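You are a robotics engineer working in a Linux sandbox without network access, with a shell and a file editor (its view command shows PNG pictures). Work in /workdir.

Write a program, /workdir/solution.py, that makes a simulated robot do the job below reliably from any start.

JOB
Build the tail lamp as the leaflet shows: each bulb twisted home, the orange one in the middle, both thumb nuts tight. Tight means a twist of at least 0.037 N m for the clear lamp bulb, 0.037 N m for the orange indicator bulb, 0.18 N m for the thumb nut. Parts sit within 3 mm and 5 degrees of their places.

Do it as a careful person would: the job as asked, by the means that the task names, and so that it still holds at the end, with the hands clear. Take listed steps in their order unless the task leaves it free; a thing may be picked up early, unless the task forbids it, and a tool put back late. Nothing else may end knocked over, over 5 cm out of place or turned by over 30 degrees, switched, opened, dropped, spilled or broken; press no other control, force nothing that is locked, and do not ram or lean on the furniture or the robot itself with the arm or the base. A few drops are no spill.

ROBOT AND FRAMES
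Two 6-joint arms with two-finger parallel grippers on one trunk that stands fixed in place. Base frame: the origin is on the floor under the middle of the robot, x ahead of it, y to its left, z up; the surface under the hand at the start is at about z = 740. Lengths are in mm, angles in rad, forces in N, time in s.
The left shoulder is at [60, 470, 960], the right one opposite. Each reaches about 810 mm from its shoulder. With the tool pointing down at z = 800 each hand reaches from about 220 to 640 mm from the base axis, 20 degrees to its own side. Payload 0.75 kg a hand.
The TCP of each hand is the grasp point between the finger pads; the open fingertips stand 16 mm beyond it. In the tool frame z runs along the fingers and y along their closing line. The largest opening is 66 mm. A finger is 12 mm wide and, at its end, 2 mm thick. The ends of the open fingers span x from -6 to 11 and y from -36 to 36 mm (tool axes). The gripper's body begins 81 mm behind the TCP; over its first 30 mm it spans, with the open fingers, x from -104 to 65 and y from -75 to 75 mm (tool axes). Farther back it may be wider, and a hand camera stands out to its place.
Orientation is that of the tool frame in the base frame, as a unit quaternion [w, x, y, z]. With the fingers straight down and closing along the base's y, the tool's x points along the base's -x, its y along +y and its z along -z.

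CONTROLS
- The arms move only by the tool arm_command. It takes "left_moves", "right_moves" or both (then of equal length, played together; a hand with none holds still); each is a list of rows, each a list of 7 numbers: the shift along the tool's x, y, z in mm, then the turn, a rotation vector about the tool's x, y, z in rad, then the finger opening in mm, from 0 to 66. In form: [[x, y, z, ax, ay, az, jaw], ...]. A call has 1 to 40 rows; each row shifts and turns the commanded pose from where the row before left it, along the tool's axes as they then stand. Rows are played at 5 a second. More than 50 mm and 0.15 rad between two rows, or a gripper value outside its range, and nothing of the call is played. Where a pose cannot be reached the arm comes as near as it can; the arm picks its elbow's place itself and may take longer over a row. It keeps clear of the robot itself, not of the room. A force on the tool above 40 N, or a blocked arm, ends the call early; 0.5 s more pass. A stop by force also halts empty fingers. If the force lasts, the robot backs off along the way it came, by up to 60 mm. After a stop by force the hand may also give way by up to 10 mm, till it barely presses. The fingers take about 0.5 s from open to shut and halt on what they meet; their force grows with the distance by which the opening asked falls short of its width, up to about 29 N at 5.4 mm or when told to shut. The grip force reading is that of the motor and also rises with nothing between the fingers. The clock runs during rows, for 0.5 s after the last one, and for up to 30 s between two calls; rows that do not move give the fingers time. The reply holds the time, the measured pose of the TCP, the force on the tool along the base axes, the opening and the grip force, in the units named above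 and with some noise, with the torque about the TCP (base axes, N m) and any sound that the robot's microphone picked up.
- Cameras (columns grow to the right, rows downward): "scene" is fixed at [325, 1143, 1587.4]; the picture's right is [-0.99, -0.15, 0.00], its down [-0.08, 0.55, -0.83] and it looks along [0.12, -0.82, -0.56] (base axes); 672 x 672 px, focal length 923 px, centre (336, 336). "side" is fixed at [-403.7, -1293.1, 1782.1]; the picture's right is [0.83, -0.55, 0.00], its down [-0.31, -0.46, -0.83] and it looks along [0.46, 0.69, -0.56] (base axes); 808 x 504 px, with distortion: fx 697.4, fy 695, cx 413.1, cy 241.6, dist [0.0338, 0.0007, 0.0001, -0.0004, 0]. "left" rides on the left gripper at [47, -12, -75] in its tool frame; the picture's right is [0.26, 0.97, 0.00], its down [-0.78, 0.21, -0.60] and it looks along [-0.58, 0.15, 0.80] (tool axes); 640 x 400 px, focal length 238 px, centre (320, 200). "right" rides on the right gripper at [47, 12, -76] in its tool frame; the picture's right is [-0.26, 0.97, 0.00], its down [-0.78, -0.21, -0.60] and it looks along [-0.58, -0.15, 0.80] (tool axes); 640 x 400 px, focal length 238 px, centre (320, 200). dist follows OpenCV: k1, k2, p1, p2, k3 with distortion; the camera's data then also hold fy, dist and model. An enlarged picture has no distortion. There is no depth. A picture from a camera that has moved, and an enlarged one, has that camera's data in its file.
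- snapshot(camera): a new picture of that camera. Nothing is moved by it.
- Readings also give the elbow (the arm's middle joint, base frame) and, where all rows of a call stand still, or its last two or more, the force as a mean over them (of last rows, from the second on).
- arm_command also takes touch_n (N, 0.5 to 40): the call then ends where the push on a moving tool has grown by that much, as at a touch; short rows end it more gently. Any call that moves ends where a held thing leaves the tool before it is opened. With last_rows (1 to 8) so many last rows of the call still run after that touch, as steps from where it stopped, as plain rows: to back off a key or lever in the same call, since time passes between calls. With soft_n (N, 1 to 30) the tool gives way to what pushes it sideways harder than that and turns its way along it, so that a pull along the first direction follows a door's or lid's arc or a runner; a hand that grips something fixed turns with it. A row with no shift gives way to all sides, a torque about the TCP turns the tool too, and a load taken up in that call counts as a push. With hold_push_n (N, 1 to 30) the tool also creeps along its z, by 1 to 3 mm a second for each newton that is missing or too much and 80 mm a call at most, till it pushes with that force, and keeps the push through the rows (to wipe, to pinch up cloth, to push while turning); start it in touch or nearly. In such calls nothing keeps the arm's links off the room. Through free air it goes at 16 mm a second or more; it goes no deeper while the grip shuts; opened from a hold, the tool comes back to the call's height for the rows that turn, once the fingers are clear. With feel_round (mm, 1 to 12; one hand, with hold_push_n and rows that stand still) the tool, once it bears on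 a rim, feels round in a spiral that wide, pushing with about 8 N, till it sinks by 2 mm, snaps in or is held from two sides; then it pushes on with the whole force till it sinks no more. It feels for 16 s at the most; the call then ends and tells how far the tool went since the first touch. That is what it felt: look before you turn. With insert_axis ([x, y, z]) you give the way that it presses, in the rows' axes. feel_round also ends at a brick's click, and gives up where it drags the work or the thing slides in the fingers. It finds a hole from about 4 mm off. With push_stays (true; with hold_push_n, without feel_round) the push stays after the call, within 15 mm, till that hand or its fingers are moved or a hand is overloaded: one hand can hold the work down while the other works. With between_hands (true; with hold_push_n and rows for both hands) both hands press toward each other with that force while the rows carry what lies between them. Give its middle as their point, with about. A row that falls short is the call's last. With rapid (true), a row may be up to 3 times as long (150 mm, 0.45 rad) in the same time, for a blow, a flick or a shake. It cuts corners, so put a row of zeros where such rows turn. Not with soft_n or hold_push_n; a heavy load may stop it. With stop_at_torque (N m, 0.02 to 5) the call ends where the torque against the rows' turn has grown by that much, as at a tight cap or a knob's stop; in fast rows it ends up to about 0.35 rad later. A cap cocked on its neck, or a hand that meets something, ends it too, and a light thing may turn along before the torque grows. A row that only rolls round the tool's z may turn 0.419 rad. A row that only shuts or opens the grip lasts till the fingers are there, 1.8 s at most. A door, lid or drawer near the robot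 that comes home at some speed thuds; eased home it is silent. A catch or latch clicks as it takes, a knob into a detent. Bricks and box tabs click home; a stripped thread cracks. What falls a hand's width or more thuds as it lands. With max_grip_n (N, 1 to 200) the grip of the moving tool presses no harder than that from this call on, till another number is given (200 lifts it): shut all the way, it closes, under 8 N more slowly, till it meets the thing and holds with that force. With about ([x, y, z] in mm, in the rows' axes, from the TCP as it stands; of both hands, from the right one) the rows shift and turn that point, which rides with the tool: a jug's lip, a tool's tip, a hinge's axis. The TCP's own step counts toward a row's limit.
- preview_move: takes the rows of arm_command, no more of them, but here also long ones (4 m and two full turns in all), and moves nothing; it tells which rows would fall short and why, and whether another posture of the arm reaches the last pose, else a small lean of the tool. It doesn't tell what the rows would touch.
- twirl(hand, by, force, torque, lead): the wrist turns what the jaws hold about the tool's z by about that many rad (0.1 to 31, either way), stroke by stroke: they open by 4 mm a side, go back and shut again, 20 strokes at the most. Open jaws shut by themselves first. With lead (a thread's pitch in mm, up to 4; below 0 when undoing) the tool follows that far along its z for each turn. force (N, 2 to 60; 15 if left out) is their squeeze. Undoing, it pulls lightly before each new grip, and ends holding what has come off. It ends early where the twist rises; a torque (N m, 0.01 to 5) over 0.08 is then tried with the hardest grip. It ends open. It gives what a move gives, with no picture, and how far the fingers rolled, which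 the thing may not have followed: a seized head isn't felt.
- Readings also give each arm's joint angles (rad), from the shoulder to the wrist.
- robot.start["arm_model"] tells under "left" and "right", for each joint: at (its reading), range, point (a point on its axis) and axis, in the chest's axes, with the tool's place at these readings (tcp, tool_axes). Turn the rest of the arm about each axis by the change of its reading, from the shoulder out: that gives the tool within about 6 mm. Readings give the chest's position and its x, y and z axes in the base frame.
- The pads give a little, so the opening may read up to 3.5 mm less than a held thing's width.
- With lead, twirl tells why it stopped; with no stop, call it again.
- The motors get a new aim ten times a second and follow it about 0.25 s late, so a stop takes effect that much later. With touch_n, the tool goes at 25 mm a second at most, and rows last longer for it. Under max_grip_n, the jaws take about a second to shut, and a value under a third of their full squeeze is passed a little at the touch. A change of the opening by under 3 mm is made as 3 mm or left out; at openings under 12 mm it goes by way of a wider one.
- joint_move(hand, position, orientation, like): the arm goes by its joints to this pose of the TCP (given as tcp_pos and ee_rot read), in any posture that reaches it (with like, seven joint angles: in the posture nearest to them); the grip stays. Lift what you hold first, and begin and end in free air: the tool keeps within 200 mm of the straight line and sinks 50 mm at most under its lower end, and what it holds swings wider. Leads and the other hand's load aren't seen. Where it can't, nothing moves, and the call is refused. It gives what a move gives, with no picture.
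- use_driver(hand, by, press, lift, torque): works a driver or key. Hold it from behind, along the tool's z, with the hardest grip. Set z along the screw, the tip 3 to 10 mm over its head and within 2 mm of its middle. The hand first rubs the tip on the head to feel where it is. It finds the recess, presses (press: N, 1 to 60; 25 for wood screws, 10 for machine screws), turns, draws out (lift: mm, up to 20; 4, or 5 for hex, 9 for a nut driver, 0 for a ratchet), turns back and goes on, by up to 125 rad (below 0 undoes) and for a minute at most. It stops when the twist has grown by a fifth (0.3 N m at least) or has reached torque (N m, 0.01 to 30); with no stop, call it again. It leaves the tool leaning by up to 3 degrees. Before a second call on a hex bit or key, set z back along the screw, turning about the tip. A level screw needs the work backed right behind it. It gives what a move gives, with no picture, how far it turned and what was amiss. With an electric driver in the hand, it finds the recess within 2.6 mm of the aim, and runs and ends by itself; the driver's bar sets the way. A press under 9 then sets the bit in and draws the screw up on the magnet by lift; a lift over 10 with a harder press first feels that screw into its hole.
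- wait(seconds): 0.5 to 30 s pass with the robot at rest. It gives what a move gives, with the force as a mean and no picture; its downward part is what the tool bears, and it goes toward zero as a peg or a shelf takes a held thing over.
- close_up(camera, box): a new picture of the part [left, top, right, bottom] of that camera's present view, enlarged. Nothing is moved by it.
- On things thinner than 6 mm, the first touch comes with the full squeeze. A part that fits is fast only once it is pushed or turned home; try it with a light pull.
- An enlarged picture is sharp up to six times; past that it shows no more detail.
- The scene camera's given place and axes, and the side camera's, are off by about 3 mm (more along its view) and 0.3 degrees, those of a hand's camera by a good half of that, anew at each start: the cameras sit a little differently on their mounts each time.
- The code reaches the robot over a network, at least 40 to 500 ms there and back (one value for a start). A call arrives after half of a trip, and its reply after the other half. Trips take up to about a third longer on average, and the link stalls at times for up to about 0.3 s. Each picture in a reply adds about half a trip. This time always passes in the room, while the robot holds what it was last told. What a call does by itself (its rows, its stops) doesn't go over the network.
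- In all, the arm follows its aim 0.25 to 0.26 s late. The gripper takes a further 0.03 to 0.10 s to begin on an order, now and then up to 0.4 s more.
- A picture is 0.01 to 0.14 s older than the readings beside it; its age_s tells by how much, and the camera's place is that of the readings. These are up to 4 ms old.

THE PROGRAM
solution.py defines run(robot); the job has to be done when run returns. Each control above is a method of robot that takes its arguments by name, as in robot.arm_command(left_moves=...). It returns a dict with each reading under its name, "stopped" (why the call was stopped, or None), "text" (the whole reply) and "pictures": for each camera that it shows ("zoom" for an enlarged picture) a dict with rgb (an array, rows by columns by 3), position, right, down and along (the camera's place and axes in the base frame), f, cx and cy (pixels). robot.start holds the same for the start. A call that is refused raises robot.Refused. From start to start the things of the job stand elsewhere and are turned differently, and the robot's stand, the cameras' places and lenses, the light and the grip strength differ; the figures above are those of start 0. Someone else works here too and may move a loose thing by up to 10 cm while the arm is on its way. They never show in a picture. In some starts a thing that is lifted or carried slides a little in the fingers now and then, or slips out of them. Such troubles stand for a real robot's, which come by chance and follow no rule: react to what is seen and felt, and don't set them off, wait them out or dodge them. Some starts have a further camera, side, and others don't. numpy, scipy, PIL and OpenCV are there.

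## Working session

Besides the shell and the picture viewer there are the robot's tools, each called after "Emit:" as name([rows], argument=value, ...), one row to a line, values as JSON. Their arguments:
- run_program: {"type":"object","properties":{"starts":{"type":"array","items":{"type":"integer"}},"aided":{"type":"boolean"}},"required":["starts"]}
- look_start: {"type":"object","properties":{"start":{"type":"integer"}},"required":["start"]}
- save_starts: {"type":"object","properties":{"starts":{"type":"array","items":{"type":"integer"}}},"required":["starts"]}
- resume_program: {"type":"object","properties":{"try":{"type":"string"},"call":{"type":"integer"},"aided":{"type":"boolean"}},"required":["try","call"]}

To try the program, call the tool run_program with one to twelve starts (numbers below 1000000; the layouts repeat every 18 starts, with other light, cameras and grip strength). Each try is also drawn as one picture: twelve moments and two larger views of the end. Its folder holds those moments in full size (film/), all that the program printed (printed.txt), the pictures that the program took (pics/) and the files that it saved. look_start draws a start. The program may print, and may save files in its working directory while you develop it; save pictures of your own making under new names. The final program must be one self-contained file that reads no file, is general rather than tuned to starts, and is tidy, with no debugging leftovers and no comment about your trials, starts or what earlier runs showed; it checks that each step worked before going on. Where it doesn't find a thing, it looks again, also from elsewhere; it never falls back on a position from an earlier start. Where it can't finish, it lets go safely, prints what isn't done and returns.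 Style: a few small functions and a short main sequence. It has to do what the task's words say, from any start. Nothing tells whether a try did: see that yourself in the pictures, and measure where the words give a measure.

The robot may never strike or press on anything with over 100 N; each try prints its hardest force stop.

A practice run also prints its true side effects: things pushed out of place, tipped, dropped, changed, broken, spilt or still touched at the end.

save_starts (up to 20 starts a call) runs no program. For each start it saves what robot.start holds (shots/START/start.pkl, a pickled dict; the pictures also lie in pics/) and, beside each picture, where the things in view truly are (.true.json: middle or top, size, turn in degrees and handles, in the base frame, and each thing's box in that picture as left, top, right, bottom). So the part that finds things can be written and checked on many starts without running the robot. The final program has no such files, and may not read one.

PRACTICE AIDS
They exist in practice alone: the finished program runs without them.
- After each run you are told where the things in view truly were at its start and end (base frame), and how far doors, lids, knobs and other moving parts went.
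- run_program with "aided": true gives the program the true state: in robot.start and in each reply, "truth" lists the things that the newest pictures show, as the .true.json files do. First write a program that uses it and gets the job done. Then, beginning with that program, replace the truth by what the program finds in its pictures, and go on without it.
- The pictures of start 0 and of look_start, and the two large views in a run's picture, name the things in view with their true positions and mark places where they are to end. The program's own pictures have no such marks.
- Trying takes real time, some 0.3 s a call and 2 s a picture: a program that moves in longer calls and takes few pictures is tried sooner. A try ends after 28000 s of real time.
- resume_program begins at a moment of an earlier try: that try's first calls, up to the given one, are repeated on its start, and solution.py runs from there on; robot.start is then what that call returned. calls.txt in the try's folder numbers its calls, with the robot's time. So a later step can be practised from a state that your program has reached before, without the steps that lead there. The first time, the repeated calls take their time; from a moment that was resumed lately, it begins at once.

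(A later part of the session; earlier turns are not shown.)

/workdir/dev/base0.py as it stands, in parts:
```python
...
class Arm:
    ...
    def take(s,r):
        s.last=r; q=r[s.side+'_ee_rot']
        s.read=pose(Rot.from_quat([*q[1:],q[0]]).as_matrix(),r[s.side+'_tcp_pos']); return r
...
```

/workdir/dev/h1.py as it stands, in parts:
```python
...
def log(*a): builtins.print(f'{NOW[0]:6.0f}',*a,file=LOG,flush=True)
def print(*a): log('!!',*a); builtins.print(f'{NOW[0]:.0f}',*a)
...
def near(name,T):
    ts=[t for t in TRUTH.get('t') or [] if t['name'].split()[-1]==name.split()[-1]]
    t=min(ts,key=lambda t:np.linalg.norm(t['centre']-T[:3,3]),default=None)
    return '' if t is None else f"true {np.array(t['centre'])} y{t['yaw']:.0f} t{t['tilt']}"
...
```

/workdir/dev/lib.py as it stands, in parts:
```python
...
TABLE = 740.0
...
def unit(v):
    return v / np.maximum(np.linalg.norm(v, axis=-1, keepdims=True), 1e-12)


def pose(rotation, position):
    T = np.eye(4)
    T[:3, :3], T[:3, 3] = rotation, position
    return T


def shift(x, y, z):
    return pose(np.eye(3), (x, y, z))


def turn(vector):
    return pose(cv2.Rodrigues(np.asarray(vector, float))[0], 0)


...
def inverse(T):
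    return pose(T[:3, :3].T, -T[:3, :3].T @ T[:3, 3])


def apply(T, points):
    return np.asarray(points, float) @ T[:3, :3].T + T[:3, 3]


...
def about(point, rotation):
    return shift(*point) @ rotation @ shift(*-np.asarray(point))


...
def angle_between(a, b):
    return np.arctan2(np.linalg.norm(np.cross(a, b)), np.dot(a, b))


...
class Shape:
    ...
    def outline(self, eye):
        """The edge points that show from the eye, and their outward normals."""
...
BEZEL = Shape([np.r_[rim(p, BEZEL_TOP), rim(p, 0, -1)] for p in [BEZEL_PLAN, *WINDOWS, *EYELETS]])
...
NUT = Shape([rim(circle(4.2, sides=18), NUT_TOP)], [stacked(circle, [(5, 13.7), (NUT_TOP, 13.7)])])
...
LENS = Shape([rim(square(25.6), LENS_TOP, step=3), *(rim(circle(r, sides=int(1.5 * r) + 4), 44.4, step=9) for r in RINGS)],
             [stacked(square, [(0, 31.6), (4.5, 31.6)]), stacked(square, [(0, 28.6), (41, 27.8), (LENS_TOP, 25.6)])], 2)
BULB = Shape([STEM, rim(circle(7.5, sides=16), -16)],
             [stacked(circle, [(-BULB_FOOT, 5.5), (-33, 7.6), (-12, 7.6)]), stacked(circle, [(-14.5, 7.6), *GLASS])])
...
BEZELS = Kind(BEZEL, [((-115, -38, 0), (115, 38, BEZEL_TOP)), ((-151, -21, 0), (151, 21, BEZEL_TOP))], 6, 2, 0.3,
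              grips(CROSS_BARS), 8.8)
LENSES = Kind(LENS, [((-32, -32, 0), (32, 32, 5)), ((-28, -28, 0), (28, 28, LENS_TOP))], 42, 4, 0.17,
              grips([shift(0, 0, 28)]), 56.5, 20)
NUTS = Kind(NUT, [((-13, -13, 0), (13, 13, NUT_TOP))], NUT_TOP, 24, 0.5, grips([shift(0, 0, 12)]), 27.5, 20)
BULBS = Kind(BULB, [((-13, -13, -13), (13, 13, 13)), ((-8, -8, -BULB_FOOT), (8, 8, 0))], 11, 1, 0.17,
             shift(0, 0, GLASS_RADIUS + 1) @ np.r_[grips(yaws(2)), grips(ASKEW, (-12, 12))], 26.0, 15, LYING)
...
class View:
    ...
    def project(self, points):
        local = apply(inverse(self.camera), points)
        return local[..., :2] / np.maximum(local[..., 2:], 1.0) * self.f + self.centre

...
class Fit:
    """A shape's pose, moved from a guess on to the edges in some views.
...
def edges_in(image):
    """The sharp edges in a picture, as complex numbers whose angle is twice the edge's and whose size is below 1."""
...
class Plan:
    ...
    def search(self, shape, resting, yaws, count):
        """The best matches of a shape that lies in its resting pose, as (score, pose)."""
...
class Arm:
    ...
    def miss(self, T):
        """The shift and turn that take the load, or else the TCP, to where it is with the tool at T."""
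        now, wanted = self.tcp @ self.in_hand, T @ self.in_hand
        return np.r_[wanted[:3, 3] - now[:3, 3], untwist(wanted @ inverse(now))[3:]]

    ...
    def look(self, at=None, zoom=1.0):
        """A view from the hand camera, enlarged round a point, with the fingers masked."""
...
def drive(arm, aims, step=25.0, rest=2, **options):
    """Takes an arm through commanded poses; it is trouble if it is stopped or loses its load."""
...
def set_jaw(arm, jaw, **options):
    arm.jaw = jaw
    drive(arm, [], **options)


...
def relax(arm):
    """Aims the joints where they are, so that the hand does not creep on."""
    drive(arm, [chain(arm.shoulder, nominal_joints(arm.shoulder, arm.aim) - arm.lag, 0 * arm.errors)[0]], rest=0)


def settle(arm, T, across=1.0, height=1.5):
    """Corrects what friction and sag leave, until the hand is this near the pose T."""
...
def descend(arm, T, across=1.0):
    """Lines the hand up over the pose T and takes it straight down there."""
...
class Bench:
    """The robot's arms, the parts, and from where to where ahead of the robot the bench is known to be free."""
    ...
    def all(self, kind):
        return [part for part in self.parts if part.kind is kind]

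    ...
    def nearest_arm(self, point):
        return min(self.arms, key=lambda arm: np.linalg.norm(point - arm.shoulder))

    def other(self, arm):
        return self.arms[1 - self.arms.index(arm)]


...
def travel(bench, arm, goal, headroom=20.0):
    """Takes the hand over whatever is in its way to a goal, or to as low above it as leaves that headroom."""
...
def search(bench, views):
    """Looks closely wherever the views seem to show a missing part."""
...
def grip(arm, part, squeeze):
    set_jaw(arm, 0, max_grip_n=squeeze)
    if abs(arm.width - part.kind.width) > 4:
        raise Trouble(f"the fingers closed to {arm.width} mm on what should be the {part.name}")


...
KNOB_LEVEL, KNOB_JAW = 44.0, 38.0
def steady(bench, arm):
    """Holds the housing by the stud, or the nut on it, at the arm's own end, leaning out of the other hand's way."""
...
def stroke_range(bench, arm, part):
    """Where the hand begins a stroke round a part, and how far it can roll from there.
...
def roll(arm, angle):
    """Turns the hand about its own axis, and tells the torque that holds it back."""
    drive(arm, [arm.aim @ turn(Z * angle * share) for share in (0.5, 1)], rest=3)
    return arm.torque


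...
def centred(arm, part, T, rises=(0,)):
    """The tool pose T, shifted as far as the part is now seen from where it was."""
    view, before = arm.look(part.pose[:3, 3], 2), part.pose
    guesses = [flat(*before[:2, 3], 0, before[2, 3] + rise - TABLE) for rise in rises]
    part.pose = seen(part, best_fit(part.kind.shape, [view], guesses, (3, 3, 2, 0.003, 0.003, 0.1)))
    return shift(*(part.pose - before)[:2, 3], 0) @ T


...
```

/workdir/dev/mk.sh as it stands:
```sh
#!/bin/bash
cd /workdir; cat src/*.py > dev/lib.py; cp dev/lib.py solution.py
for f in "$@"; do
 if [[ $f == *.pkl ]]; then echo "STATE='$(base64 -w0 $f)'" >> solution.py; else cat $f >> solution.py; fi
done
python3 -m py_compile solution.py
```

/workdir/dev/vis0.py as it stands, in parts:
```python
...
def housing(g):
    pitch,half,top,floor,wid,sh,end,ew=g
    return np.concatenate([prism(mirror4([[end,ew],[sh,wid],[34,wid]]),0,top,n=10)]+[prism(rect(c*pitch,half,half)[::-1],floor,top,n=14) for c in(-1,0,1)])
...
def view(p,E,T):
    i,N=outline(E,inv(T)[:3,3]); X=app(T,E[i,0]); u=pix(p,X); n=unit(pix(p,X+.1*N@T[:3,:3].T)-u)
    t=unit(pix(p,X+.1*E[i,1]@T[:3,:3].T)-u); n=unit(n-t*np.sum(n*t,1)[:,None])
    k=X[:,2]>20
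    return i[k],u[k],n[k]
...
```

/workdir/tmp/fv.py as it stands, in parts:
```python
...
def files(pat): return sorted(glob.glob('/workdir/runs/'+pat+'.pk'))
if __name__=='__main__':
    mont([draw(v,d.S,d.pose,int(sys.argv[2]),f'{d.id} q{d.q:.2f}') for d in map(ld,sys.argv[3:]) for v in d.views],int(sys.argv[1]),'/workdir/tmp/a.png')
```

View /workdir/tmp/a.png

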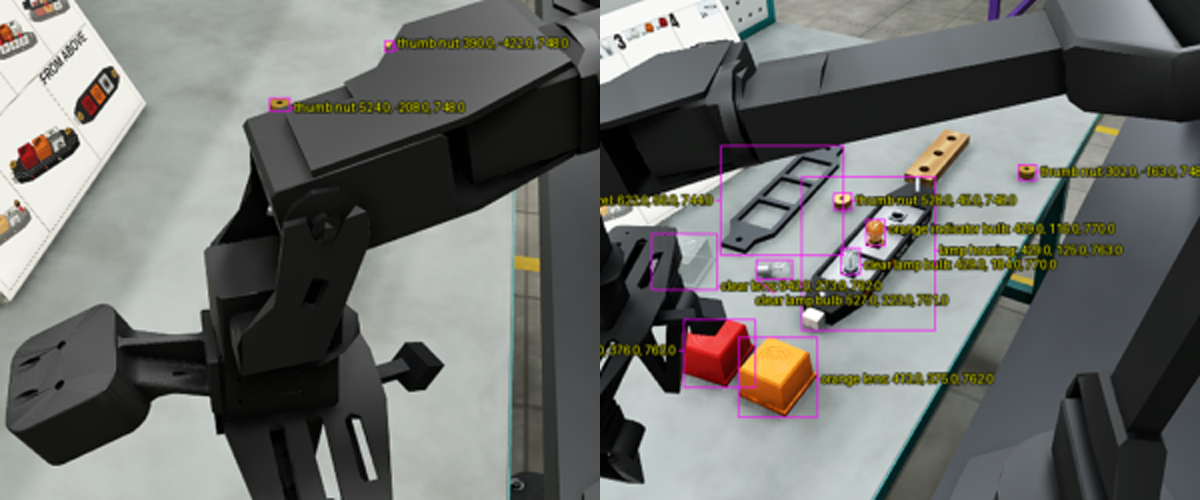

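```bash
cd /workdir; grep -v glide runs/045_start872997/log.txt | awk '$1>2340 && $1<2660' | cut -c1-170
```

```text
  2345     settle right 3x [-0.4  0.5  0.9 -0.1  0.   0. ] Fz -2.9
  2346   grip right 26.5 20.8
  2349   refit_load nut q0.60 n32 at [ 588.6 -309.4  767.8] d [ 1.2  0.3 -0.9 -0.7  0.2 -0.3] true [ 587. -308.  777.] y92 t1 #136
  2355   refit_load nut q0.84 n46 at [412.6 163.3 799.4] d [ 1.5 -1.5 -2.1 -1.8 -4.  -0.9] true [411. 161. 809.] y179 t4 #137
  2359   start_nut housing q0.89 n39 at [410.4 167.4 740. ] d [ 0.4  0.9 -0.  -0.   0.  -0.2] true [362.  30. 763.] y71 t0 #138
  2381     settle right 8x [ 0.1  0.3 -1.   0.1 -0.1 -0.1] Fz -4.5
  2393   lower [-0.3 -1.2 -5.  -0.7  0.1  0.1] Fz 5.4 q [ 1.   1.4  0.3  0.3  0.7 -0.4]
  2393 !! mount, nut: the nut does not go on to its stud
  2403   lower [ -9.2   1.5 -35.   -0.4   0.1   0.7] Fz 21.6 q [ 1.3  1.1  1.1 -0.9  0.5  1.5]
  2424   cand LAMPS [292.9 -31. ] 0.20/0.46 0.12/0.36 0.11/0.33 #139
  2435   plan left q [-1.   0.8  1.5  0.1  0.9  0.2] lean 1.0 None
  2442   pick nut q0.90 n80 at [298.2 104.4 777.8] d [ 0.  -0.2 -0.1  0.  -0.  -0.4] true [298. 103. 786.] y140 t0 #140
  2451     settle left 1x [-0.6 -0.8  0.3  0.1  0.  -0.2] Fz 3.9
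  2452   grip left 27.0 20.7
  2455   refit_load nut q0.90 n52 at [296.1 105.1 798.7] d [ 0.3  0.7 -1.2  1.5  2.8 -0.1] true [295. 104. 808.] y141 t5 #141
  2458   refit_load nut q0.89 n51 at [298.  109.9 790.3] d [-0.2  0.8  0.2  0.   1.2  0. ] true [297. 109. 800.] y131 t3 #142
  2461   start_nut housing q0.15 n9 at [297.3 105.2 740. ] d [-0.4  1.3 -0.  -0.   0.  -0. ] true [297. -43. 782.] y87 t8 #143
  2461 !! mount, nut: the housing is not seen where it should be
  2480   lower [ -1.5   3.4 -26.    0.4   0.6   0. ] Fz 14.9 q [-0.9  0.9  1.4  0.   0.8 -0. ]
  2500   cand LAMPS [329.4  17.4] 0.50/0.68 0.30/0.59 0.27/0.52 #144
  2521   plan left q [-0.8  0.8  1.4  0.   1.   0.4] lean 12.0 None
  2527   pick nut q0.61 n53 at [358.6 151.  777.3] d [ 1.9  0.3  0.5  0.2  0.  -0.7] true [359. 148. 786.] y173 t0 #145
  2533     settle left 1x [-0.8  0.8 -0.9  0.3  0.   0. ] Fz 3.3
  2535   grip left 27.3 21.4
  2537   refit_load nut q0.89 n53 at [355.8 150.6 801. ] d [ 0.8  0.7  0.1  2.1 -7.1  0.2] true [356. 149. 810.] y172 t6 #146
  2542   refit_load nut q0.92 n56 at [359.  153.3 804.8] d [-1.1  0.9 -0.6 -0.7  3.5 -0.1] true [358. 152. 814.] y92 t6 #147
  2545   start_nut housing q0.29 n17 at [363.4 149.9 740. ] d [ 0.7  0.8 -0.   0.   0.   0. ] true [321.   9. 779.] y79 t7 #148
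  2545 !! mount, nut: the housing is not seen where it should be
  2577   lower [ 0.1 -0.4 -0.7 -0.3  0.1  0. ] Fz -0.3 q [-0.8  0.8  1.7  0.2  0.7 -1.9]
  2589   cand LAMPS [327.4  47.6] 0.37/0.75 0.24/0.61 0.23/0.52 #149
  2595   cand NUTS [371.2 210.5] 0.91/0.93 0.09/0.29 0.05/0.24 #150
  2595   plan left q [-0.6  0.7  1.8 -0.5  0.6  1.7] lean 18.0 None
  2599   pick nut q0.90 n79 at [371.5 210.8 739.9] d [-0.3  0.2 -0.1 -0.   0.   0.3] true [371. 209. 748.] y-55 t0 #151
  2606     settle left 1x [-0.1  0.6 -0.2  0.6  0.1  0.3] Fz 4.6
  2607   grip left 27.0 21.2
  2610   refit_load nut q0.91 n52 at [373.7 211.2 767.5] d [ 0.4  1.1 -1.2  1.2  0.2  0.2] true [372. 210. 777.] y-55 t1 #152
  2614   refit_load nut q0.91 n52 at [353.7 183.2 817.4] d [-0.3  1.2 -0.4  0.1  0.4 -0.1] true [353. 183. 827.] y-113 t1 #153
  2618   start_nut housing q0.81 n50 at [351.8 181.3 740. ] d [ 0.3  0.9  0.   0.  -0.  -0.1] true [325.  39. 763.] y80 t0 #154
  2624     settle left 1x [-0.3 -0.1 -1.3  0.1  0.1 -0. ] Fz 1.1
  2635   lower [ 0.6 -0.1 -0.4  0.3 -0.2  0.5] Fz 1.6 q [-0.7  0.8  1.5 -0.2  1.1  2.3]
  2647   track q0.80 n144 d [ 0.6 -0.6 -0.2  0.  -0.1 -0.1] true [325.  39. 763.] y80 t0 #155
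  2647   sits True nut q0.96 n159 at [352.1 181.4 778.1] d [ 0.5  0.5 -3.7 -0.  -0.7  0.1] true [351. 180. 786.] y-114 t0 #156
  2650 == 14 tighten nut (call 1219) 222MB
```

```bash
cd /workdir && grep -v glide runs/045_start769338/log.txt | awk '$1>2150 && $1<2720' | grep -v "settle\|centred" | cut -c1-130 | head -70
```

```text
  2163    stroke | 12(w25.8 g23.3) -11 [-4.6 -2.5 -0.3]
  2191    stroke | 13(w27.1 g23.3) -16 [-0.8 -0.4 -2.1]
  2215    stroke | 15(w26.0 g23.2) -18 [-3.5 -1.2 -2.3]
  2230    stroke | 8(w26.9 g23.1) 13 19 -11 [-4.6 -3.2 -2.5]
  2245    stroke | 11(w26.0 g22.8) 20 21 -16 [ 1.8 -1.9 -0.4]
  2256    stroke | 15(w27.1 g22.6) 16 18 -16 [-4.2 -3.9 -0.4]
  2273    stroke | 13(w26.0 g23.1) 14 13 -12 [-2.  -3.8 -1.8]
  2285    stroke | 13(w27.1 g23.1) 15 19 -17 [-7.3 -6.5 -2.8]
  2302    stroke | 13(w26.0 g22.8) 15 16 -13 [3.5 0.4 2.1]
  2320    stroke | 12(w27.1 g22.4) 9 17 -7 [ 0.7 -2.  -1.2]
  2331    stroke | 18(w26.0 g22.8) 17 14 -11 [-3.5 -1.8  0.6]
  2346    stroke | 14(w26.9 g22.6) 13 14 -14 [-2.6 -1.7  0.5]
  2358    stroke | 16(w26.0 g22.6) 14 11 -16 [-0.5 -4.5 -0.3]
  2374    stroke | 15(w26.2 g23.1) 21 21 -11 [-1.5 -2.3 -2.2]
  2387    stroke | 19(w27.1 g23.7) 18 17 -12 [-2.2 -4.1  0.2]
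  2404    stroke | 14(w26.0 g23.3) 9 12 -7 [-1.3 -2.1  0.8]
  2418    stroke | 22(w27.1 g22.6) 19 20 -7 [ 3.4 -0.9  2.7]
  2432    stroke | 13(w26.0 g23.2) 17 13 -15 [ 1.7 -0.  -0. ]
  2445    stroke | 13(w27.1 g23.2) 14 11 -5 [-4.1 -3.9 -1.4]
  2460    stroke | 15(w26.0 g22.9) 17 15 -17 [ 1.1 -1.9 -0.2]
  2474    stroke | 11(w27.1 g23.0) 19 16 -5 [-3.2 -3.7 -2.9]
  2490    stroke | 14(w26.0 g23.5) 18 27 -15 [ 0.9 -2.4  0.3]
  2505    stroke | 27(w27.1 g22.9) 8 24 -17 [ 2.7 -1.5  1. ]
  2518    stroke | 23(w27.1 g22.6) 13 26 -9 [ 2.1 -0.2  1.6]
  2534    stroke | 19(w27.1 g23.1) 7 24 -7 [-2.2 -2.1 -0.7]
  2545    stroke | 13(w26.0 g23.6) 26 28 -13 [-3.9 -4.1 -0.8]
  2560    stroke | 20(w27.1 g22.9) 18 22 -10 [-3.3 -3.  -0.7]
  2576    stroke | 6(w26.9 g22.3) 17 19 -14 [-6.4 -2.5 -1.8]
  2576 !! tighten, nut: the nut turns without getting tight
  2588   cand LAMPS [494.1 -18.4] 0.33/0.60 0.23/0.51 0.21/0.45 #159
  2612   grip left 26.2 13.2
  2612   range right [ 0.6  1.1  0.9 -0.   1.1 -2.7] 5.4 lean 0.0
  2659    stroke 13 17 15 11 15 -15 | 20(w27.1 g23.1) 13 27 -18 [-0.1 -2.4 -0.1]
  2674    stroke | 23(w27.1 g22.9) 20 24 -9 [-2.8 -1.3  0.1]
  2690    stroke | 23(w27.1 g22.6) 6 29 -13 [-2.4 -2.  -0.3]
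  2704    stroke | 25(w27.1 g23.1) 5 16 -15 [-7.5 -3.8 -2.2]
  2719    stroke | 27(w27.1 g22.9) 15 25 -13 [-6.8 -2.1 -1.3]
```

```bash
cd /workdir && grep stroke runs/045_start769338/log.txt | awk '$1>2720' | cut -c1-90 | sed 's/  */ /g;s/stroke//' | paste - - | head -20; for f in runs/04[35]_*/log.txt; do for k in 12 14; do x=$(sed -n "/== $k /,/== $((k+1)) /p" $f | grep stroke); [ -z "$x" ] && continue; echo "${f:14:6} $(echo "$x" | head -1 | sed 's/.*stroke//;s/|.*//') n=$(echo "$x" | wc -l) $(echo "$x" | tail -4 | sed 's/.*|//;s/\[.*//;s/ g[0-9.]*//' | tr '\n' '|') $(echo "$x" | tail -1 | grep -o 'g[0-9.]*)')"; done; done
```

```text
 2734  | 26(w27.1 g22.5) 9 27 -11 [-5.1 -3.4 -1.9]	 2753  | 26(w27.1 g22.7) 9 27 -15 [-6.2 -2.6 -1.4]
 2768  | 20(w27.1 g22.7) 23 23 -14 [-2. -1.9 -0.7]	 2784  | 25(w27.1 g22.5) 8 34 -11 [-8.4 -2.7 -2.6]
 2801  | 30(w27.1 g22.8) 10 25 -12 [-2.9 -1.6 0.2]	 2816  | 21(w27.1 g22.8) 14 18 -11 [-1.4 -2.2 -0.8]
 2831  | 9(w27.1 g23.2) 11 22 -16 [-3.9 -2.4 -1.9]	 2849  | 23(w27.1 g23.0) 5 24 -12 [-4.4 -1.7 0.6]
 2864  | 22(w27.1 g22.9) 14 25 -10 [-4.4 -1.7 -1.2]	 2878  | 30(w27.1 g22.8) 7 18 -17 [-3.6 -1.5 -0.5]
 2893  | 26(w27.1 g23.1) 7 20 -17 [-4.7 -0.9 -0.6]	 2909  | 27(w27.1 g23.4) 15 29 -14 [-5.8 -1.1 -0.4]
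 2924  | 22(w27.1 g22.9) 10 19 -15 [-5.1 -1.4 0.5]	 2941  | 23(w27.1 g23.0) 15 20 -9 [-5.6 -4.2 -1.3]
 2956  | 25(w27.1 g23.0) 14 29 -12 [-2.7 -1.8 -0.7]	 2970  | 32(w27.1 g23.2) 24 17 -13 [-4.5 -2.8 -0.5]
 2985  | 21(w27.1 g23.2) 10 19 -9 [-0.9 -2.4 -0. ]	 2997  | 27(w27.1 g23.7) 14 27 -17 [-7.4 -4.8 -1.6]
 3027  | 27(w27.1 g22.7) -1 22 -12 [-4.6 -2.9 -2.5]	 3042  | 24(w27.1 g22.7) 3 20 -11 [-2.5 -1.1 0. ]
 3113  9 13 15 16 13 -12 | 31(w27.1 g22.6) -9 [-0.7 -2.5 -1.3]	 3124  | 22(w27.1 g23.5) 20 23 -8 [-3. -2.2 -0.3]
 3140  | 28(w27.1 g23.1) 8 22 -6 [-2.2 -0.5 -0.3]	 3154  | 28(w27.1 g23.4) 12 22 -14 [-4.2 -1.6 -1.8]
 3170  | 25(w27.1 g22.8) 19 22 -10 [-1.8 -0.3 0. ]	 3180  | 31(w27.1 g22.9) -9 [-2.3 -3.4 -2.8]
 3196  | 32(w27.1 g23.0) -11 [-5.9 -4.6 -2.3]	
59/log  19 8 16 21 15 -8  n=11  9(w26.9) 22 13 -15 | 10(w25.8) 11 7 -8 | 30(w26.9) 32 35 -9 | 44(w25.8) -16 | g32.8)
59/log  10 11 12 11 13 -16  n=11  13(w26.5) 11 10 -16 | 20(w26.7) 17 10 -6 | 13(w26.0) 28 33 -7 | 39(w26.9) -9 | g32.6)
60/log  4 4 5 10 9 -6  n=12  15(w26.9) 15 17 -9 | 8(w25.9) 6 6 -11 | 11(w26.6) 19 44 -11 | 13(w25.9) 38 -12 | g30.9)
60/log  13 15 12 9 13 -9  n=12  9(w26.9) 14 13 -15 | 9(w25.9) 10 14 -14 | 10(w26.9) 17 34 -7 | 19(w25.9) 34 -12 | g31.3)
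61/log  5 15 8 7 6 -18  n=13  19(w27.0) 18 17 -15 | 12(w26.0) 19 25 0 | 23(w27.0) 15 15 -17 | 39(w27.0) -16 | g23.9)
61/log  7 14 17 14 8 -12  n=12  22(w27.0) 21 21 -17 | 13(w26.0) 23 21 -17 | 28(w27.0) 32 -14 | 33(w26.3) -14 | g24.4)
65/log  8 15 9 11 8 -9  n=12  16(w25.8) 17 14 -14 | 19(w26.9) 11 17 -10 | 21(w25.8) 25 37 -9 | 34(w26.7) -15 | g32.9)
65/log  9 16 12 11 9 -7  n=13  19(w26.9) 19 17 -11 | 10(w25.8) 9 17 -16 | 26(w26.7) 40 -12 | 49(w25.9) -9 | g33.0)
66/log  13 8 11 9 10 -12  n=15  12(w26.9) 15 10 -10 | 15(w26.0) 13 14 -11 | 24(w26.9) 33 -12 | 38(w26.0) -10 | g21.4)
66/log  22 9 9 19 9 -16  n=14  11(w26.0) 17 13 -8 | 6(w26.9) 9 12 -10 | 25(w26.0) 25 29 -18 | 22(w26.9) 20 32 -10 | g21.3)
301508  -6 9 12 8 6 -8  n=12  12(w26.9) 19 12 -8 | 16(w26.5) 9 23 -17 | 29(w26.9) -13 | 40(w26.9) -15 | g33.4)
423118  12 7 9 14 15 -10  n=11  14(w26.2) 16 15 -19 | 23(w27.0) 13 11 -20 | 27(w25.8) 40 -12 | 29(w26.0) 42 -19 | g33.1)
423118  17 17 9 20 16 -10  n=13  10(w26.0) 11 17 -18 | 15(w27.0) 27 26 -10 | 39(w26.5) -8 | 56(w26.0) -15 | g33.2)
625445  11 9 17 19 9 -12  n=28  14(w27.0) 12 8 -8 | 16(w26.6) 16 28 -9 | 8(w26.6) 30 -9 | 5(w26.6) 26 38 -10 | g24.9)
625445  5 4 11 8 7 -4  n=12  8(w27.0) 4 5 -11 | 4(w26.2) 8 6 -14 | 17(w27.0) 25 -6 | 33(w25.8) -4 | g25.0)
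769338  10 11 10 9 13 -11  n=17  12(w26.0) 12 10 -8 | 19(w27.1) 16 6 -15 | 28(w26.7) -12 | 30(w26.9) -11 | g22.7)
769338  15 14 14 16 14 -11  n=64  28(w27.1) 12 22 -14 | 25(w27.1) 19 22 -10 | 31(w27.1) -9 | 32(w27.1) -11 | g23.0)
872997  9 11 6 10 11 -12  n=12  12(w26.5) 14 22 -9 | 24(w26.2) 13 23 -20 | 23(w26.7) 14 35 -8 | 25(w25.9) 31 -6 | g20.9)
872997  17 13 20 17 5 -1  n=14  29(w27.0) 25 29 -12 | 27(w27.0) 30 23 -10 | 42(w26.7) 6 | 42(w26.5) -13 | g21.1)
```

```bash
cd /workdir; python3 - <<'E'
import re
def show(run,k,last):
    s=open(f'runs/{run}/log.txt').read(); s=s[s.index(f'== {k} '):s.index(f'== {k+1} ')]
    out=[];y=None
    for l in s.split('\n'):
        if 'centred' in l or 'sits' in l:
            m=re.search(r'true \[(.*?)\] y(-?\d+)',l); out.append(f'y{m[2]}')
        if 'stroke' in l: out.append('('+re.sub(r'\(w(\S+) g.*?\)',r'w\1',l.split('|')[1].split('[')[0]).strip()+')')
    print(run,k,' '.join(out[last]))
show('045_start769338',14,slice(44,130))
show('045_start769338',12,slice(12,None))
show('045_start625445',12,slice(12,None))
show('045_start872997',14,slice(12,None))
show('043_start66',12,slice(12,None))
show('043_start65',12,slice(12,None))
E
```

```text
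045_start769338 14 (13w26.0 17 13 -15) y-84 (13w27.1 14 11 -5) y-105 (15w26.0 17 15 -17) y-121 (11w27.1 19 16 -5) y-141 (14w26.0 18 27 -15) y-155 (27w27.1 8 24 -17) y-156 (23w27.1 13 26 -9) y-156 (19w27.1 7 24 -7) y-156 (13w26.0 26 28 -13) y-155 (20w27.1 18 22 -10) y-155 (6w26.9 17 19 -14) y-155 y-155 (20w27.1 13 27 -18) y-156 (23w27.1 20 24 -9) y-156 (23w27.1 6 29 -13) y-157 (25w27.1 5 16 -15) y-157 (27w27.1 15 25 -13) y-157 (26w27.1 9 27 -11) y-157 (26w27.1 9 27 -15) y-156 (20w27.1 23 23 -14) y-158 (25w27.1 8 34 -11) y-157 (30w27.1 10 25 -12) y-158 (21w27.1 14 18 -11) y-158 (9w27.1 11 22 -16) y-158 (23w27.1 5 24 -12) y-158 (22w27.1 14 25 -10) y-158 (30w27.1 7 18 -17) y-158 (26w27.1 7 20 -17) y-158 (27w27.1 15 29 -14) y-158 (22w27.1 10 19 -15) y-158 (23w27.1 15 20 -9) y-158 (25w27.1 14 29 -12) y-159 (32w27.1 24 17 -13) y-159 (21w27.1 10 19 -9) y-159 (27w27.1 14 27 -17) y-159 (27w27.1 -1 22 -12) y-159 (24w27.1 3 20 -11) y-159 y-159 (31w27.1 -9) y-159 (22w27.1 20 23 -8) y-160 (28w27.1 8 22 -6) y-160 (28w27.1 12 22 -14) y-161 (25w27.1 19 22 -10) y-161 (31w27.1 -9) y-161
045_start769338 12 (7w27.1 -12) y-35 (16w25.8 -9) y68 (13w26.0 16 15 -8) y57 (17w27.1 14 13 -12) y36 (17w26.0 8 19 -6) y21 (11w27.1 11 19 -17) y0 (7w26.0 12 13 -13) y-15 (13w27.1 18 11 -13) y-36 (12w26.0 12 10 -8) y-51 (19w27.1 16 6 -15) y-56 (28w26.7 -12) y-57 (30w26.9 -11) y-60
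045_start625445 12 (14w27.0 -10) y-8 (16w25.8 -18) y92 (16w27.0 16 16 -13) y74 (9w26.6 11 12 -11) y53 (11w27.0 14 17 -12) y35 (22w25.8 13 9 -11) y13 (15w27.0 17 14 -15) y-6 (11w25.8 14 15 -6) y-25 (14w27.0 10 16 -11) y-46 (11w25.8 13 15 -14) y-63 (8w27.0 11 15 -15) y-84 (14w26.6 9 15 -14) y-102 (10w27.0 16 12 -14) y-122 (7w26.6 6 10 -14) y-137 (9w27.0 9 14 -9) y-156 (9w25.8 8 14 -7) y-173 (15w27.0 15 19 -10) y168 (11w26.6 19 17 -11) y152 (17w27.0 12 15 -9) y130 (14w27.0 12 8 -8) y110 (16w26.6 16 28 -9) y90 (8w26.6 30 -9) y90 (5w26.6 26 38 -10) y86
045_start872997 14 (18w25.9 -6) y-165 (10w26.7 -16) y-71 (12w25.9 21 18 -17) y-91 (19w27.0 19 23 -4) y-112 (16w26.2 14 26 -17) y-129 (29w27.0 25 29 -12) y-134 (27w27.0 30 23 -10) y-137 (42w26.7 6) y-137 (42w26.5 -13) y-140
043_start66 12 (12w26.9 -13) y-172 (18w26.0 -12) y-70 (13w27.1 14 13 -15) y-89 (10w26.0 13 12 -11) y-110 (16w27.1 14 17 -17) y-131 (12w26.0 17 14 -8) y-151 (12w26.9 15 10 -10) y-172 (15w26.0 13 14 -11) y172 (24w26.9 33 -12) y160 (38w26.0 -10) y157
043_start65 12 (12w26.7 -6) y-150 (15w25.9 -13) y-48 (15w26.9 4 15 -14) y-69 (16w25.8 17 14 -14) y-90 (19w26.9 11 17 -10) y-111 (21w25.8 25 37 -9) y-123 (34w26.7 -15) y-123
```

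```bash
cd /workdir && grep "==" runs/045_start769338/log.txt | tail -5; cat > dev/x20.py <<'E'

def tr(arm,part):
    arm.look(); return near('nut',part.pose)+' | '+near('housing',part.pose)
def fine(arm,n,d):
    out=[]
    for i in range(n):
        drive(arm,[arm.aim@turn(Z*d)],rest=2); out.append(f'{arm.torque*100:.0f}'+(f'/{(arm.width-25)*10:.0f}' if arm.jaw==0 else ''))
    return ' '.join(out)
def run(robot):
    bench=Bench(robot); part=bench.all(NUTS)[0]
    arm = bench.nearest_arm(apply(bench.housing.pose, 20 * part.home[0, 3] * X))
    steady(bench, bench.other(arm))
    part.pose = bench.housing.pose @ part.home
    start, length = stroke_range(bench, arm, part)
    start=start@turn(Z*max(0,length/2-.4))
    arm.jaw = KNOB_JAW
    travel(bench, arm, start, 12)
    start = centred(arm, part, start, (0, 4, 8))
    descend(arm, start, 2)
    log('X idle',fine(arm,16,.04)); roll(arm,-.64); log('X',tr(arm,part))
    for dz,dx in ((3,0),(0,0),(0,2.5),(-3.5,0),(-3.5,2.5),(0,0),(3,0),(-3.5,2.5)):
        start = centred(arm, part, start)
        T=shift(0,0,dz)@start@shift(-dx,0,0)
        settle(arm,T,.7,1); grip(arm,part,200)
        log('X',dz,dx,fine(arm,18,.04),arm.miss(T)[:3]); set_jaw(arm,KNOB_JAW); relax(arm); roll(arm,-.72); log('X',tr(arm,part))
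    settle(arm,T,.7,1); grip(arm,part,200)
    for i in range(12): log('X back',fine(arm,1,-.05),tr(arm,part))
    set_jaw(arm,KNOB_JAW)
E
dev/mk.sh runs/045_start769338/step13.pkl dev/h1.py dev/x20.py
```

```text
  1355 == 11 mount nut (call 776) 226MB
  1488 == 12 tighten nut (call 849) 226MB
  1898 == 13 mount nut (call 1067) 226MB
  1968 == 14 tighten nut (call 1114) 226MB
  3214 == 15 leave housing (call 1971) 226MB
```

Emit:
resume_program(try="045_start769338", call=1067, aided=true)

```text
start 769338: the program crashed; ended at 1990 s after 62 calls; force stops 0; side effects: lamp housing is still touched; picture: runs/046_start769338/film.png
truly, at the start (base frame, mm): lamp housing middle [505.0, 3.0, 763.0], turned -87.0 degrees; red lens middle [448.0, 238.0, 762.0], turned -97.0 degrees; orange lens middle [442.0, 394.0, 762.0], turned -88.0 degrees; clear lens middle [382.0, 74.0, 762.0], turned 47.0 degrees; lamp bezel middle [665.0, -129.0, 744.0], turned -92.0 degrees; clear lamp bulb middle [393.0, -409.0, 751.0], turned 45.0 degrees; orange indicator bulb middle [639.0, -369.0, 751.0], turned 174.0 degrees; clear lamp bulb middle [418.0, -257.0, 751.0], turned -84.0 degrees; thumb nut middle [362.0, -151.0, 748.0], turned -166.0 degrees; thumb nut middle [377.0, -499.0, 748.0], turned 7.0 degrees; bulb block middle [500.0, -340.0, 748.0], turned -90.0 degrees
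truly, at the end (base frame, mm): lamp housing middle [506.0, -5.0, 763.0], turned -88.0 degrees; red lens middle [504.0, 54.0, 778.0], turned 92.0 degrees; orange lens middle [506.0, -14.0, 778.0], turned 92.0 degrees; clear lens middle [509.0, -82.0, 778.0], turned 92.0 degrees; lamp bezel middle [506.0, -15.0, 767.0], turned -87.0 degrees; clear lamp bulb middle [509.0, -82.0, 770.0], turned 100.0 degrees; orange indicator bulb middle [506.0, -14.0, 770.0], turned 65.0 degrees; clear lamp bulb middle [503.0, 54.0, 770.0], turned 144.0 degrees; thumb nut middle [500.0, 121.0, 779.0], turned -63.0 degrees; thumb nut middle [377.0, -499.0, 748.0], turned 7.0 degrees; bulb block middle [500.0, -340.0, 748.0], turned -90.0 degrees; leaflet middle [903.0, -91.0, 873.0], turned -98.0 degrees
Traceback (most recent call last):
  File "solution.py", line 1587, in run
    log('X',dz,dx,fine(arm,18,.04),arm.miss(T)[:3]); set_jaw(arm,KNOB_JAW); relax(arm); roll(arm,-.72); log('X',tr(arm,part))
                  ~~~~^^^^^^^^^^^^
  File "solution.py", line 1569, in fine
    drive(arm,[arm.aim@turn(Z*d)],rest=2); out.append(f'{arm.torque*100:.0f}'+(f'/{(arm.width-25)*10:.0f}' if arm.jaw==0 else ''))
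    ~~~~~^^^^^^^^^^^^^^^^^^^^^^^^^^^^^^^^
  File "solution.py", line 672, in drive
    raise Trouble(reply["stopped"])
<run_path>.Trouble: stopped in row 3 (left hand): the held thing left the tool; the commanded pose is now the measured one
```

```bash
cd /workdir && grep -v glide runs/046_start769338/log.txt | cut -c1-220
```

```text
  1925     settle right 7x [ 0.5 -0.1  1.2  0.1  0.   0.1] Fz 1.2
  1927   grip right 7.1 19.1
  1927   range left [-0.7  1.1  0.8  0.   1.2 -2.7] 5.4 lean 0.0
  1934   centred nut q0.81 n71 at [488.9 121.6 770.6] d [-0.7  0.4  0.1  0.  -0.  86.9] true [489. 125. 779.] y-60 t0 #1
  1939     settle left 2x [ 0.3  1.9 -1.4  0.1  0.1  0.1] Fz 1.7
  1958 X idle 8 7 8 11 7 11 9 4 6 11 11 11 8 8 8 7
  1961 X true [489. 125. 779.] y-60 t0 | true [498.  -1. 763.] y-86 t0
  1961   centred nut q0.84 n69 at [488.7 121.9 770. ] d [-0.2  0.3 -0.7  0.   0.   0.3] true [489. 125. 779.] y-60 t0 #2
  1967     settle left 5x [-0.2 -0.7 -0.9 -0.2  0.1  0.1] Fz -1.9
  1990   ~~ stopped in row 3 (left hand): the held thing left the tool; the commanded pose is now the measured one 
```

```bash
cd /workdir && python3 - <<'E'
s=open('dev/x20.py').read()
s=s.replace("        drive(arm,[arm.aim@turn(Z*d)],rest=2); out","        try: drive(arm,[arm.aim@turn(Z*d)],rest=2)\n        except Trouble: out.append('STOP'); break\n        out")
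s=s.replace("fine(arm,18,.04)","fine(arm,14,.04)").replace("roll(arm,-.72)","roll(arm,-.56)").replace("    log('X idle',fine(arm,16,.04)); roll(arm,-.64); log('X',tr(arm,part))\n","")
open('dev/x20.py','w').write(s)
E
dev/mk.sh runs/045_start769338/step13.pkl dev/h1.py dev/x20.py
```

```text
(no output)
```

Emit:
resume_program(try="045_start769338", call=1067, aided=true)

```text
start 769338: the program crashed; ended at 2058 s after 124 calls; force stops 0; side effects: lamp housing is still touched; picture: runs/047_start769338/film.png
truly, at the start (base frame, mm): lamp housing middle [505.0, 3.0, 763.0], turned -87.0 degrees; red lens middle [448.0, 238.0, 762.0], turned -97.0 degrees; orange lens middle [442.0, 394.0, 762.0], turned -88.0 degrees; clear lens middle [382.0, 74.0, 762.0], turned 47.0 degrees; lamp bezel middle [665.0, -129.0, 744.0], turned -92.0 degrees; clear lamp bulb middle [393.0, -409.0, 751.0], turned 45.0 degrees; orange indicator bulb middle [639.0, -369.0, 751.0], turned 174.0 degrees; clear lamp bulb middle [418.0, -257.0, 751.0], turned -84.0 degrees; thumb nut middle [362.0, -151.0, 748.0], turned -166.0 degrees; thumb nut middle [377.0, -499.0, 748.0], turned 7.0 degrees; bulb block middle [500.0, -340.0, 748.0], turned -90.0 degrees
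truly, at the end (base frame, mm): lamp housing middle [504.0, -2.0, 763.0], turned -88.0 degrees; red lens middle [502.0, 57.0, 778.0], turned 92.0 degrees; orange lens middle [504.0, -11.0, 778.0], turned 92.0 degrees; clear lens middle [507.0, -79.0, 778.0], turned 92.0 degrees; lamp bezel middle [505.0, -11.0, 767.0], turned -88.0 degrees; clear lamp bulb middle [506.0, -78.0, 770.0], turned 99.0 degrees; thumb nut middle [500.0, 124.0, 779.0], turned -67.0 degrees; thumb nut middle [377.0, -499.0, 748.0], turned 7.0 degrees; bulb block middle [500.0, -340.0, 748.0], turned -90.0 degrees; leaflet middle [903.0, -91.0, 873.0], turned -98.0 degrees
Traceback (most recent call last):
  File "solution.py", line 1585, in run
    start = centred(arm, part, start)
  File "solution.py", line 1375, in centred
    part.pose = seen(part, best_fit(part.kind.shape, [view], guesses, (3, 3, 2, 0.003, 0.003, 0.1)))
                ~~~~^^^^^^^^^^^^^^^^^^^^^^^^^^^^^^^^^^^^^^^^^^^^^^^^^^^^^^^^^^^^^^^^^^^^^^^^^^^^^^^^
  File "solution.py", line 1466, in new
    def new(*a,**k): return f(old,*a,**k)
                            ~^^^^^^^^^^^^
  File "solution.py", line 1496, in _
    log(f'  {who} {part.name} q{fit.quality:.2f} n{fit.support:.0f} at',fit.pose[:3,3],'d',dv(fit.guess if part.pose is None or fit.shape is STUD else part.pose,fit.pose),near(part.name,fit.pose),keep(who,fit)); return old(part,fit,*a)
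                                                                                                                                                                                                                           ~~~^^^^^^^^^^^^^
  File "solution.py", line 1140, in seen
    raise Trouble(f"the {part.name} is not seen where it should be")
<run_path>.Trouble: the nut is not seen where it should be
```

```bash
cd /workdir && grep " X\|~~\|grip" runs/047_start769338/log.txt | cut -c8-220
```

```text
  grip right 7.1 19.9
  grip left 26.5 22.6
X 3 0 11/12 14/10 21/10 31/8 35/10 32/10 38/12 36/12 36/15 27/15 29/17 7/8 11/2 16/-2 [ 1.1 -3.4  0. ]
X true [491. 125. 779.] y-62 t0 | true [499.  -2. 763.] y-86 t0
X 0 0 10/15 17/12 8/10 22/10 28/8 33/10 35/10 39/12 36/15 36/17 31/19 47/19 39/19 13/17 [ 0.5 -1.6  0.7]
X true [492. 125. 779.] y-64 t0 | true [500.  -2. 763.] y-86 t0
X 0 2.5 13/19 13/17 10/15 3/12 24/10 33/10 44/10 39/12 40/15 38/17 33/19 28/21 29/21 26/21 [-0.9  2.5  0.1]
X true [492. 125. 779.] y-65 t0 | true [500.  -2. 763.] y-87 t0
X -3.5 0 4/17 5/15 6/12 14/10 20/10 23/8 23/8 26/8 29/8 21/8 19/2 16/0 9/-4 7/-9 [-2.7 -5.  -1.1]
X true [500. 124. 779.] y-67 t0 | true [504.  -2. 763.] y-88 t0
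```

```bash
cd /workdir
cat > tmp/p1.py <<'E'
import sys,time; sys.path.insert(0,'/workdir/tmp'); from fv import *
def correlate(spectrum, cells, normals):
    template, (i, j) = np.zeros_like(spectrum), (np.round(cells).astype(int) % spectrum.shape).T
    np.add.at(template, (i, j), (unit(normals) @ (1, 1j)) ** 2)
    return fft.ifft2(spectrum * np.conj(fft.fft2(template))).real
class Sketch:
    def __init__(self, view, places):
        edges = edges_in(cv2.pyrDown(view.image)) * cv2.erode(view.free, None)[::2, ::2]
        self.view, self.spectrum = view, fft.fft2(cv2.pyrDown(edges.real) + 1j * cv2.pyrDown(edges.imag))
        self.cells = np.ravel_multi_index(np.round(view.project(places) / 4).astype(int).T[::-1], self.spectrum.shape, "clip")
    def scores(self, kind, T):
        to_camera = inverse(self.view.camera) @ T
        point, normal = kind.shape.outline(inverse(to_camera)[:3, 3])
        uv = self.view.project(apply(T, point)) - self.view.project(apply(T, kind.middle))
        return correlate(self.spectrum, uv[:, ::-1] / 4, normal @ to_camera[[1, 0], :3].T).take(self.cells) / len(point) ** .5
def tumbled(kind, views, places, chance, N=1500):
    sketches=[Sketch(v,places) for v in views]
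    def placed(T):
        score=sum(s.scores(kind,T) for s in sketches)
        return score.max(), shift(*places[score.argmax()]-apply(T,kind.middle))@T
    found=[placed(shift(*places[chance.integers(len(places))])@turn(Z*chance.uniform(0,7))@turn(chance.normal(0,kind.tumble)*chance.random())@shift(*-kind.middle)) for _ in range(N)]
    for keep,n in ((100,3),(40,6),(20,8)):
        found=sorted(found,key=lambda f:-f[0])[:keep]
        for k in range(keep):
            found[k]=placed(found[k][1])
            for _ in range(n):
                found[k]=max(found[k],placed(found[k][1]@about(kind.middle,turn(chance.normal(0,kind.jit)))),key=lambda f:f[0])
    fits=[Fit(kind.shape,views,T,(10,10,10,.3,.3,.3),4) for _,T in found]
    return sorted(fits,key=lambda f:-f.support*f.quality)
for k,t in ((LENSES,(1.5,1.5,0)),(NUTS,(0,3,0)),(BULBS,(0,2,0)),(BEZELS,(.8,.15,0))):
    k.middle=(k.points.min(0)+k.points.max(0))/2; k.tumble=t
    r=np.ptp(k.points,axis=0)/2; k.jit=4/np.sqrt((r**2).sum()-r**2)
K=dict(LENS=LENSES,NUT=NUTS,BULB=BULBS,BEZEL=BEZELS)
if __name__=='__main__':
    ch=np.random.default_rng(0)
    for f in files(sys.argv[1])[::int(sys.argv[2])]:
        d=ld(f); kind=K[d.shape]; c=d.pose[:3,3]+ch.uniform(-30,30,3)
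        places=np.mgrid[-70:70:2.5,-70:70:2.5,3:85:2.5].reshape(3,-1).T+(*c[:2],TABLE)
        t=time.time(); fits=tumbled(kind,d.views,places,ch); b=fits[0]
        print(d.id,d.shape,f'q{d.q:.2f} -> q{b.quality:.2f} n{b.support:.0f}',apply(b.pose,kind.middle)-apply(d.pose,kind.middle),f'tilt {np.degrees(angle_between(b.pose[:3,2],d.pose[:3,2])):.0f} hits',sum(np.linalg.norm(x.pose[:3,3]-d.pose[:3,3])<3 for x in fits),f'{time.time()-t:.0f}s',flush=True)
E
timeout 560 python3 tmp/p1.py '045_start872997/*sits*' 1
```

```text
045_872997:17 BULB q0.78 -> q0.85 n167 [-0.1 -0.1  0.1] tilt 0 hits 20 5s
045_872997:24 BULB q0.75 -> q0.78 n152 [ 0.1 -0.3 -0.1] tilt 2 hits 20 5s
045_872997:34 BULB q0.66 -> q0.78 n153 [-0.1 -0.2  0. ] tilt 1 hits 20 5s
045_872997:44 BULB q0.68 -> q0.75 n146 [ 0.1  0.1 -0.2] tilt 0 hits 20 5s
045_872997:51 BULB q0.75 -> q0.78 n152 [-0.   0.1  0. ] tilt 0 hits 20 5s
045_872997:59 BULB q0.76 -> q0.84 n163 [ 0.  -0.1  0. ] tilt 0 hits 20 5s
045_872997:70 LENS q0.52 -> q0.81 n634 [ 0.2 -1.9 -3.2] tilt 6 hits 0 5s
045_872997:79 LENS q0.60 -> q0.59 n456 [ 0.1 -0.   0. ] tilt 0 hits 10 6s
045_872997:82 LENS q0.59 -> q0.58 n450 [ 0.  -0.1  0.1] tilt 0 hits 6 5s
045_872997:87 LENS q0.39 -> q0.74 n576 [ 0.5 -1.4 -3.8] tilt 6 hits 0 5s
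045_872997:105 LENS q0.41 -> q0.58 n431 [-10.2 -62.3  -3. ] tilt 77 hits 0 5s
045_872997:111 BEZEL q0.46 -> q0.38 n379 [-1.5  0.3  8.5] tilt 13 hits 0 4s
045_872997:118 NUT q0.95 -> q0.96 n159 [-0. -0. -0.] tilt 0 hits 20 4s
045_872997:133 NUT q0.92 -> q0.94 n156 [-0. -0. -0.] tilt 0 hits 20 4s
045_872997:156 NUT q0.96 -> q0.96 n160 [ 0.  0. -0.] tilt 0 hits 20 4s
045_872997:174 NUT q0.95 -> q0.95 n158 [ 0. -0.  0.] tilt 0 hits 20 4s
```

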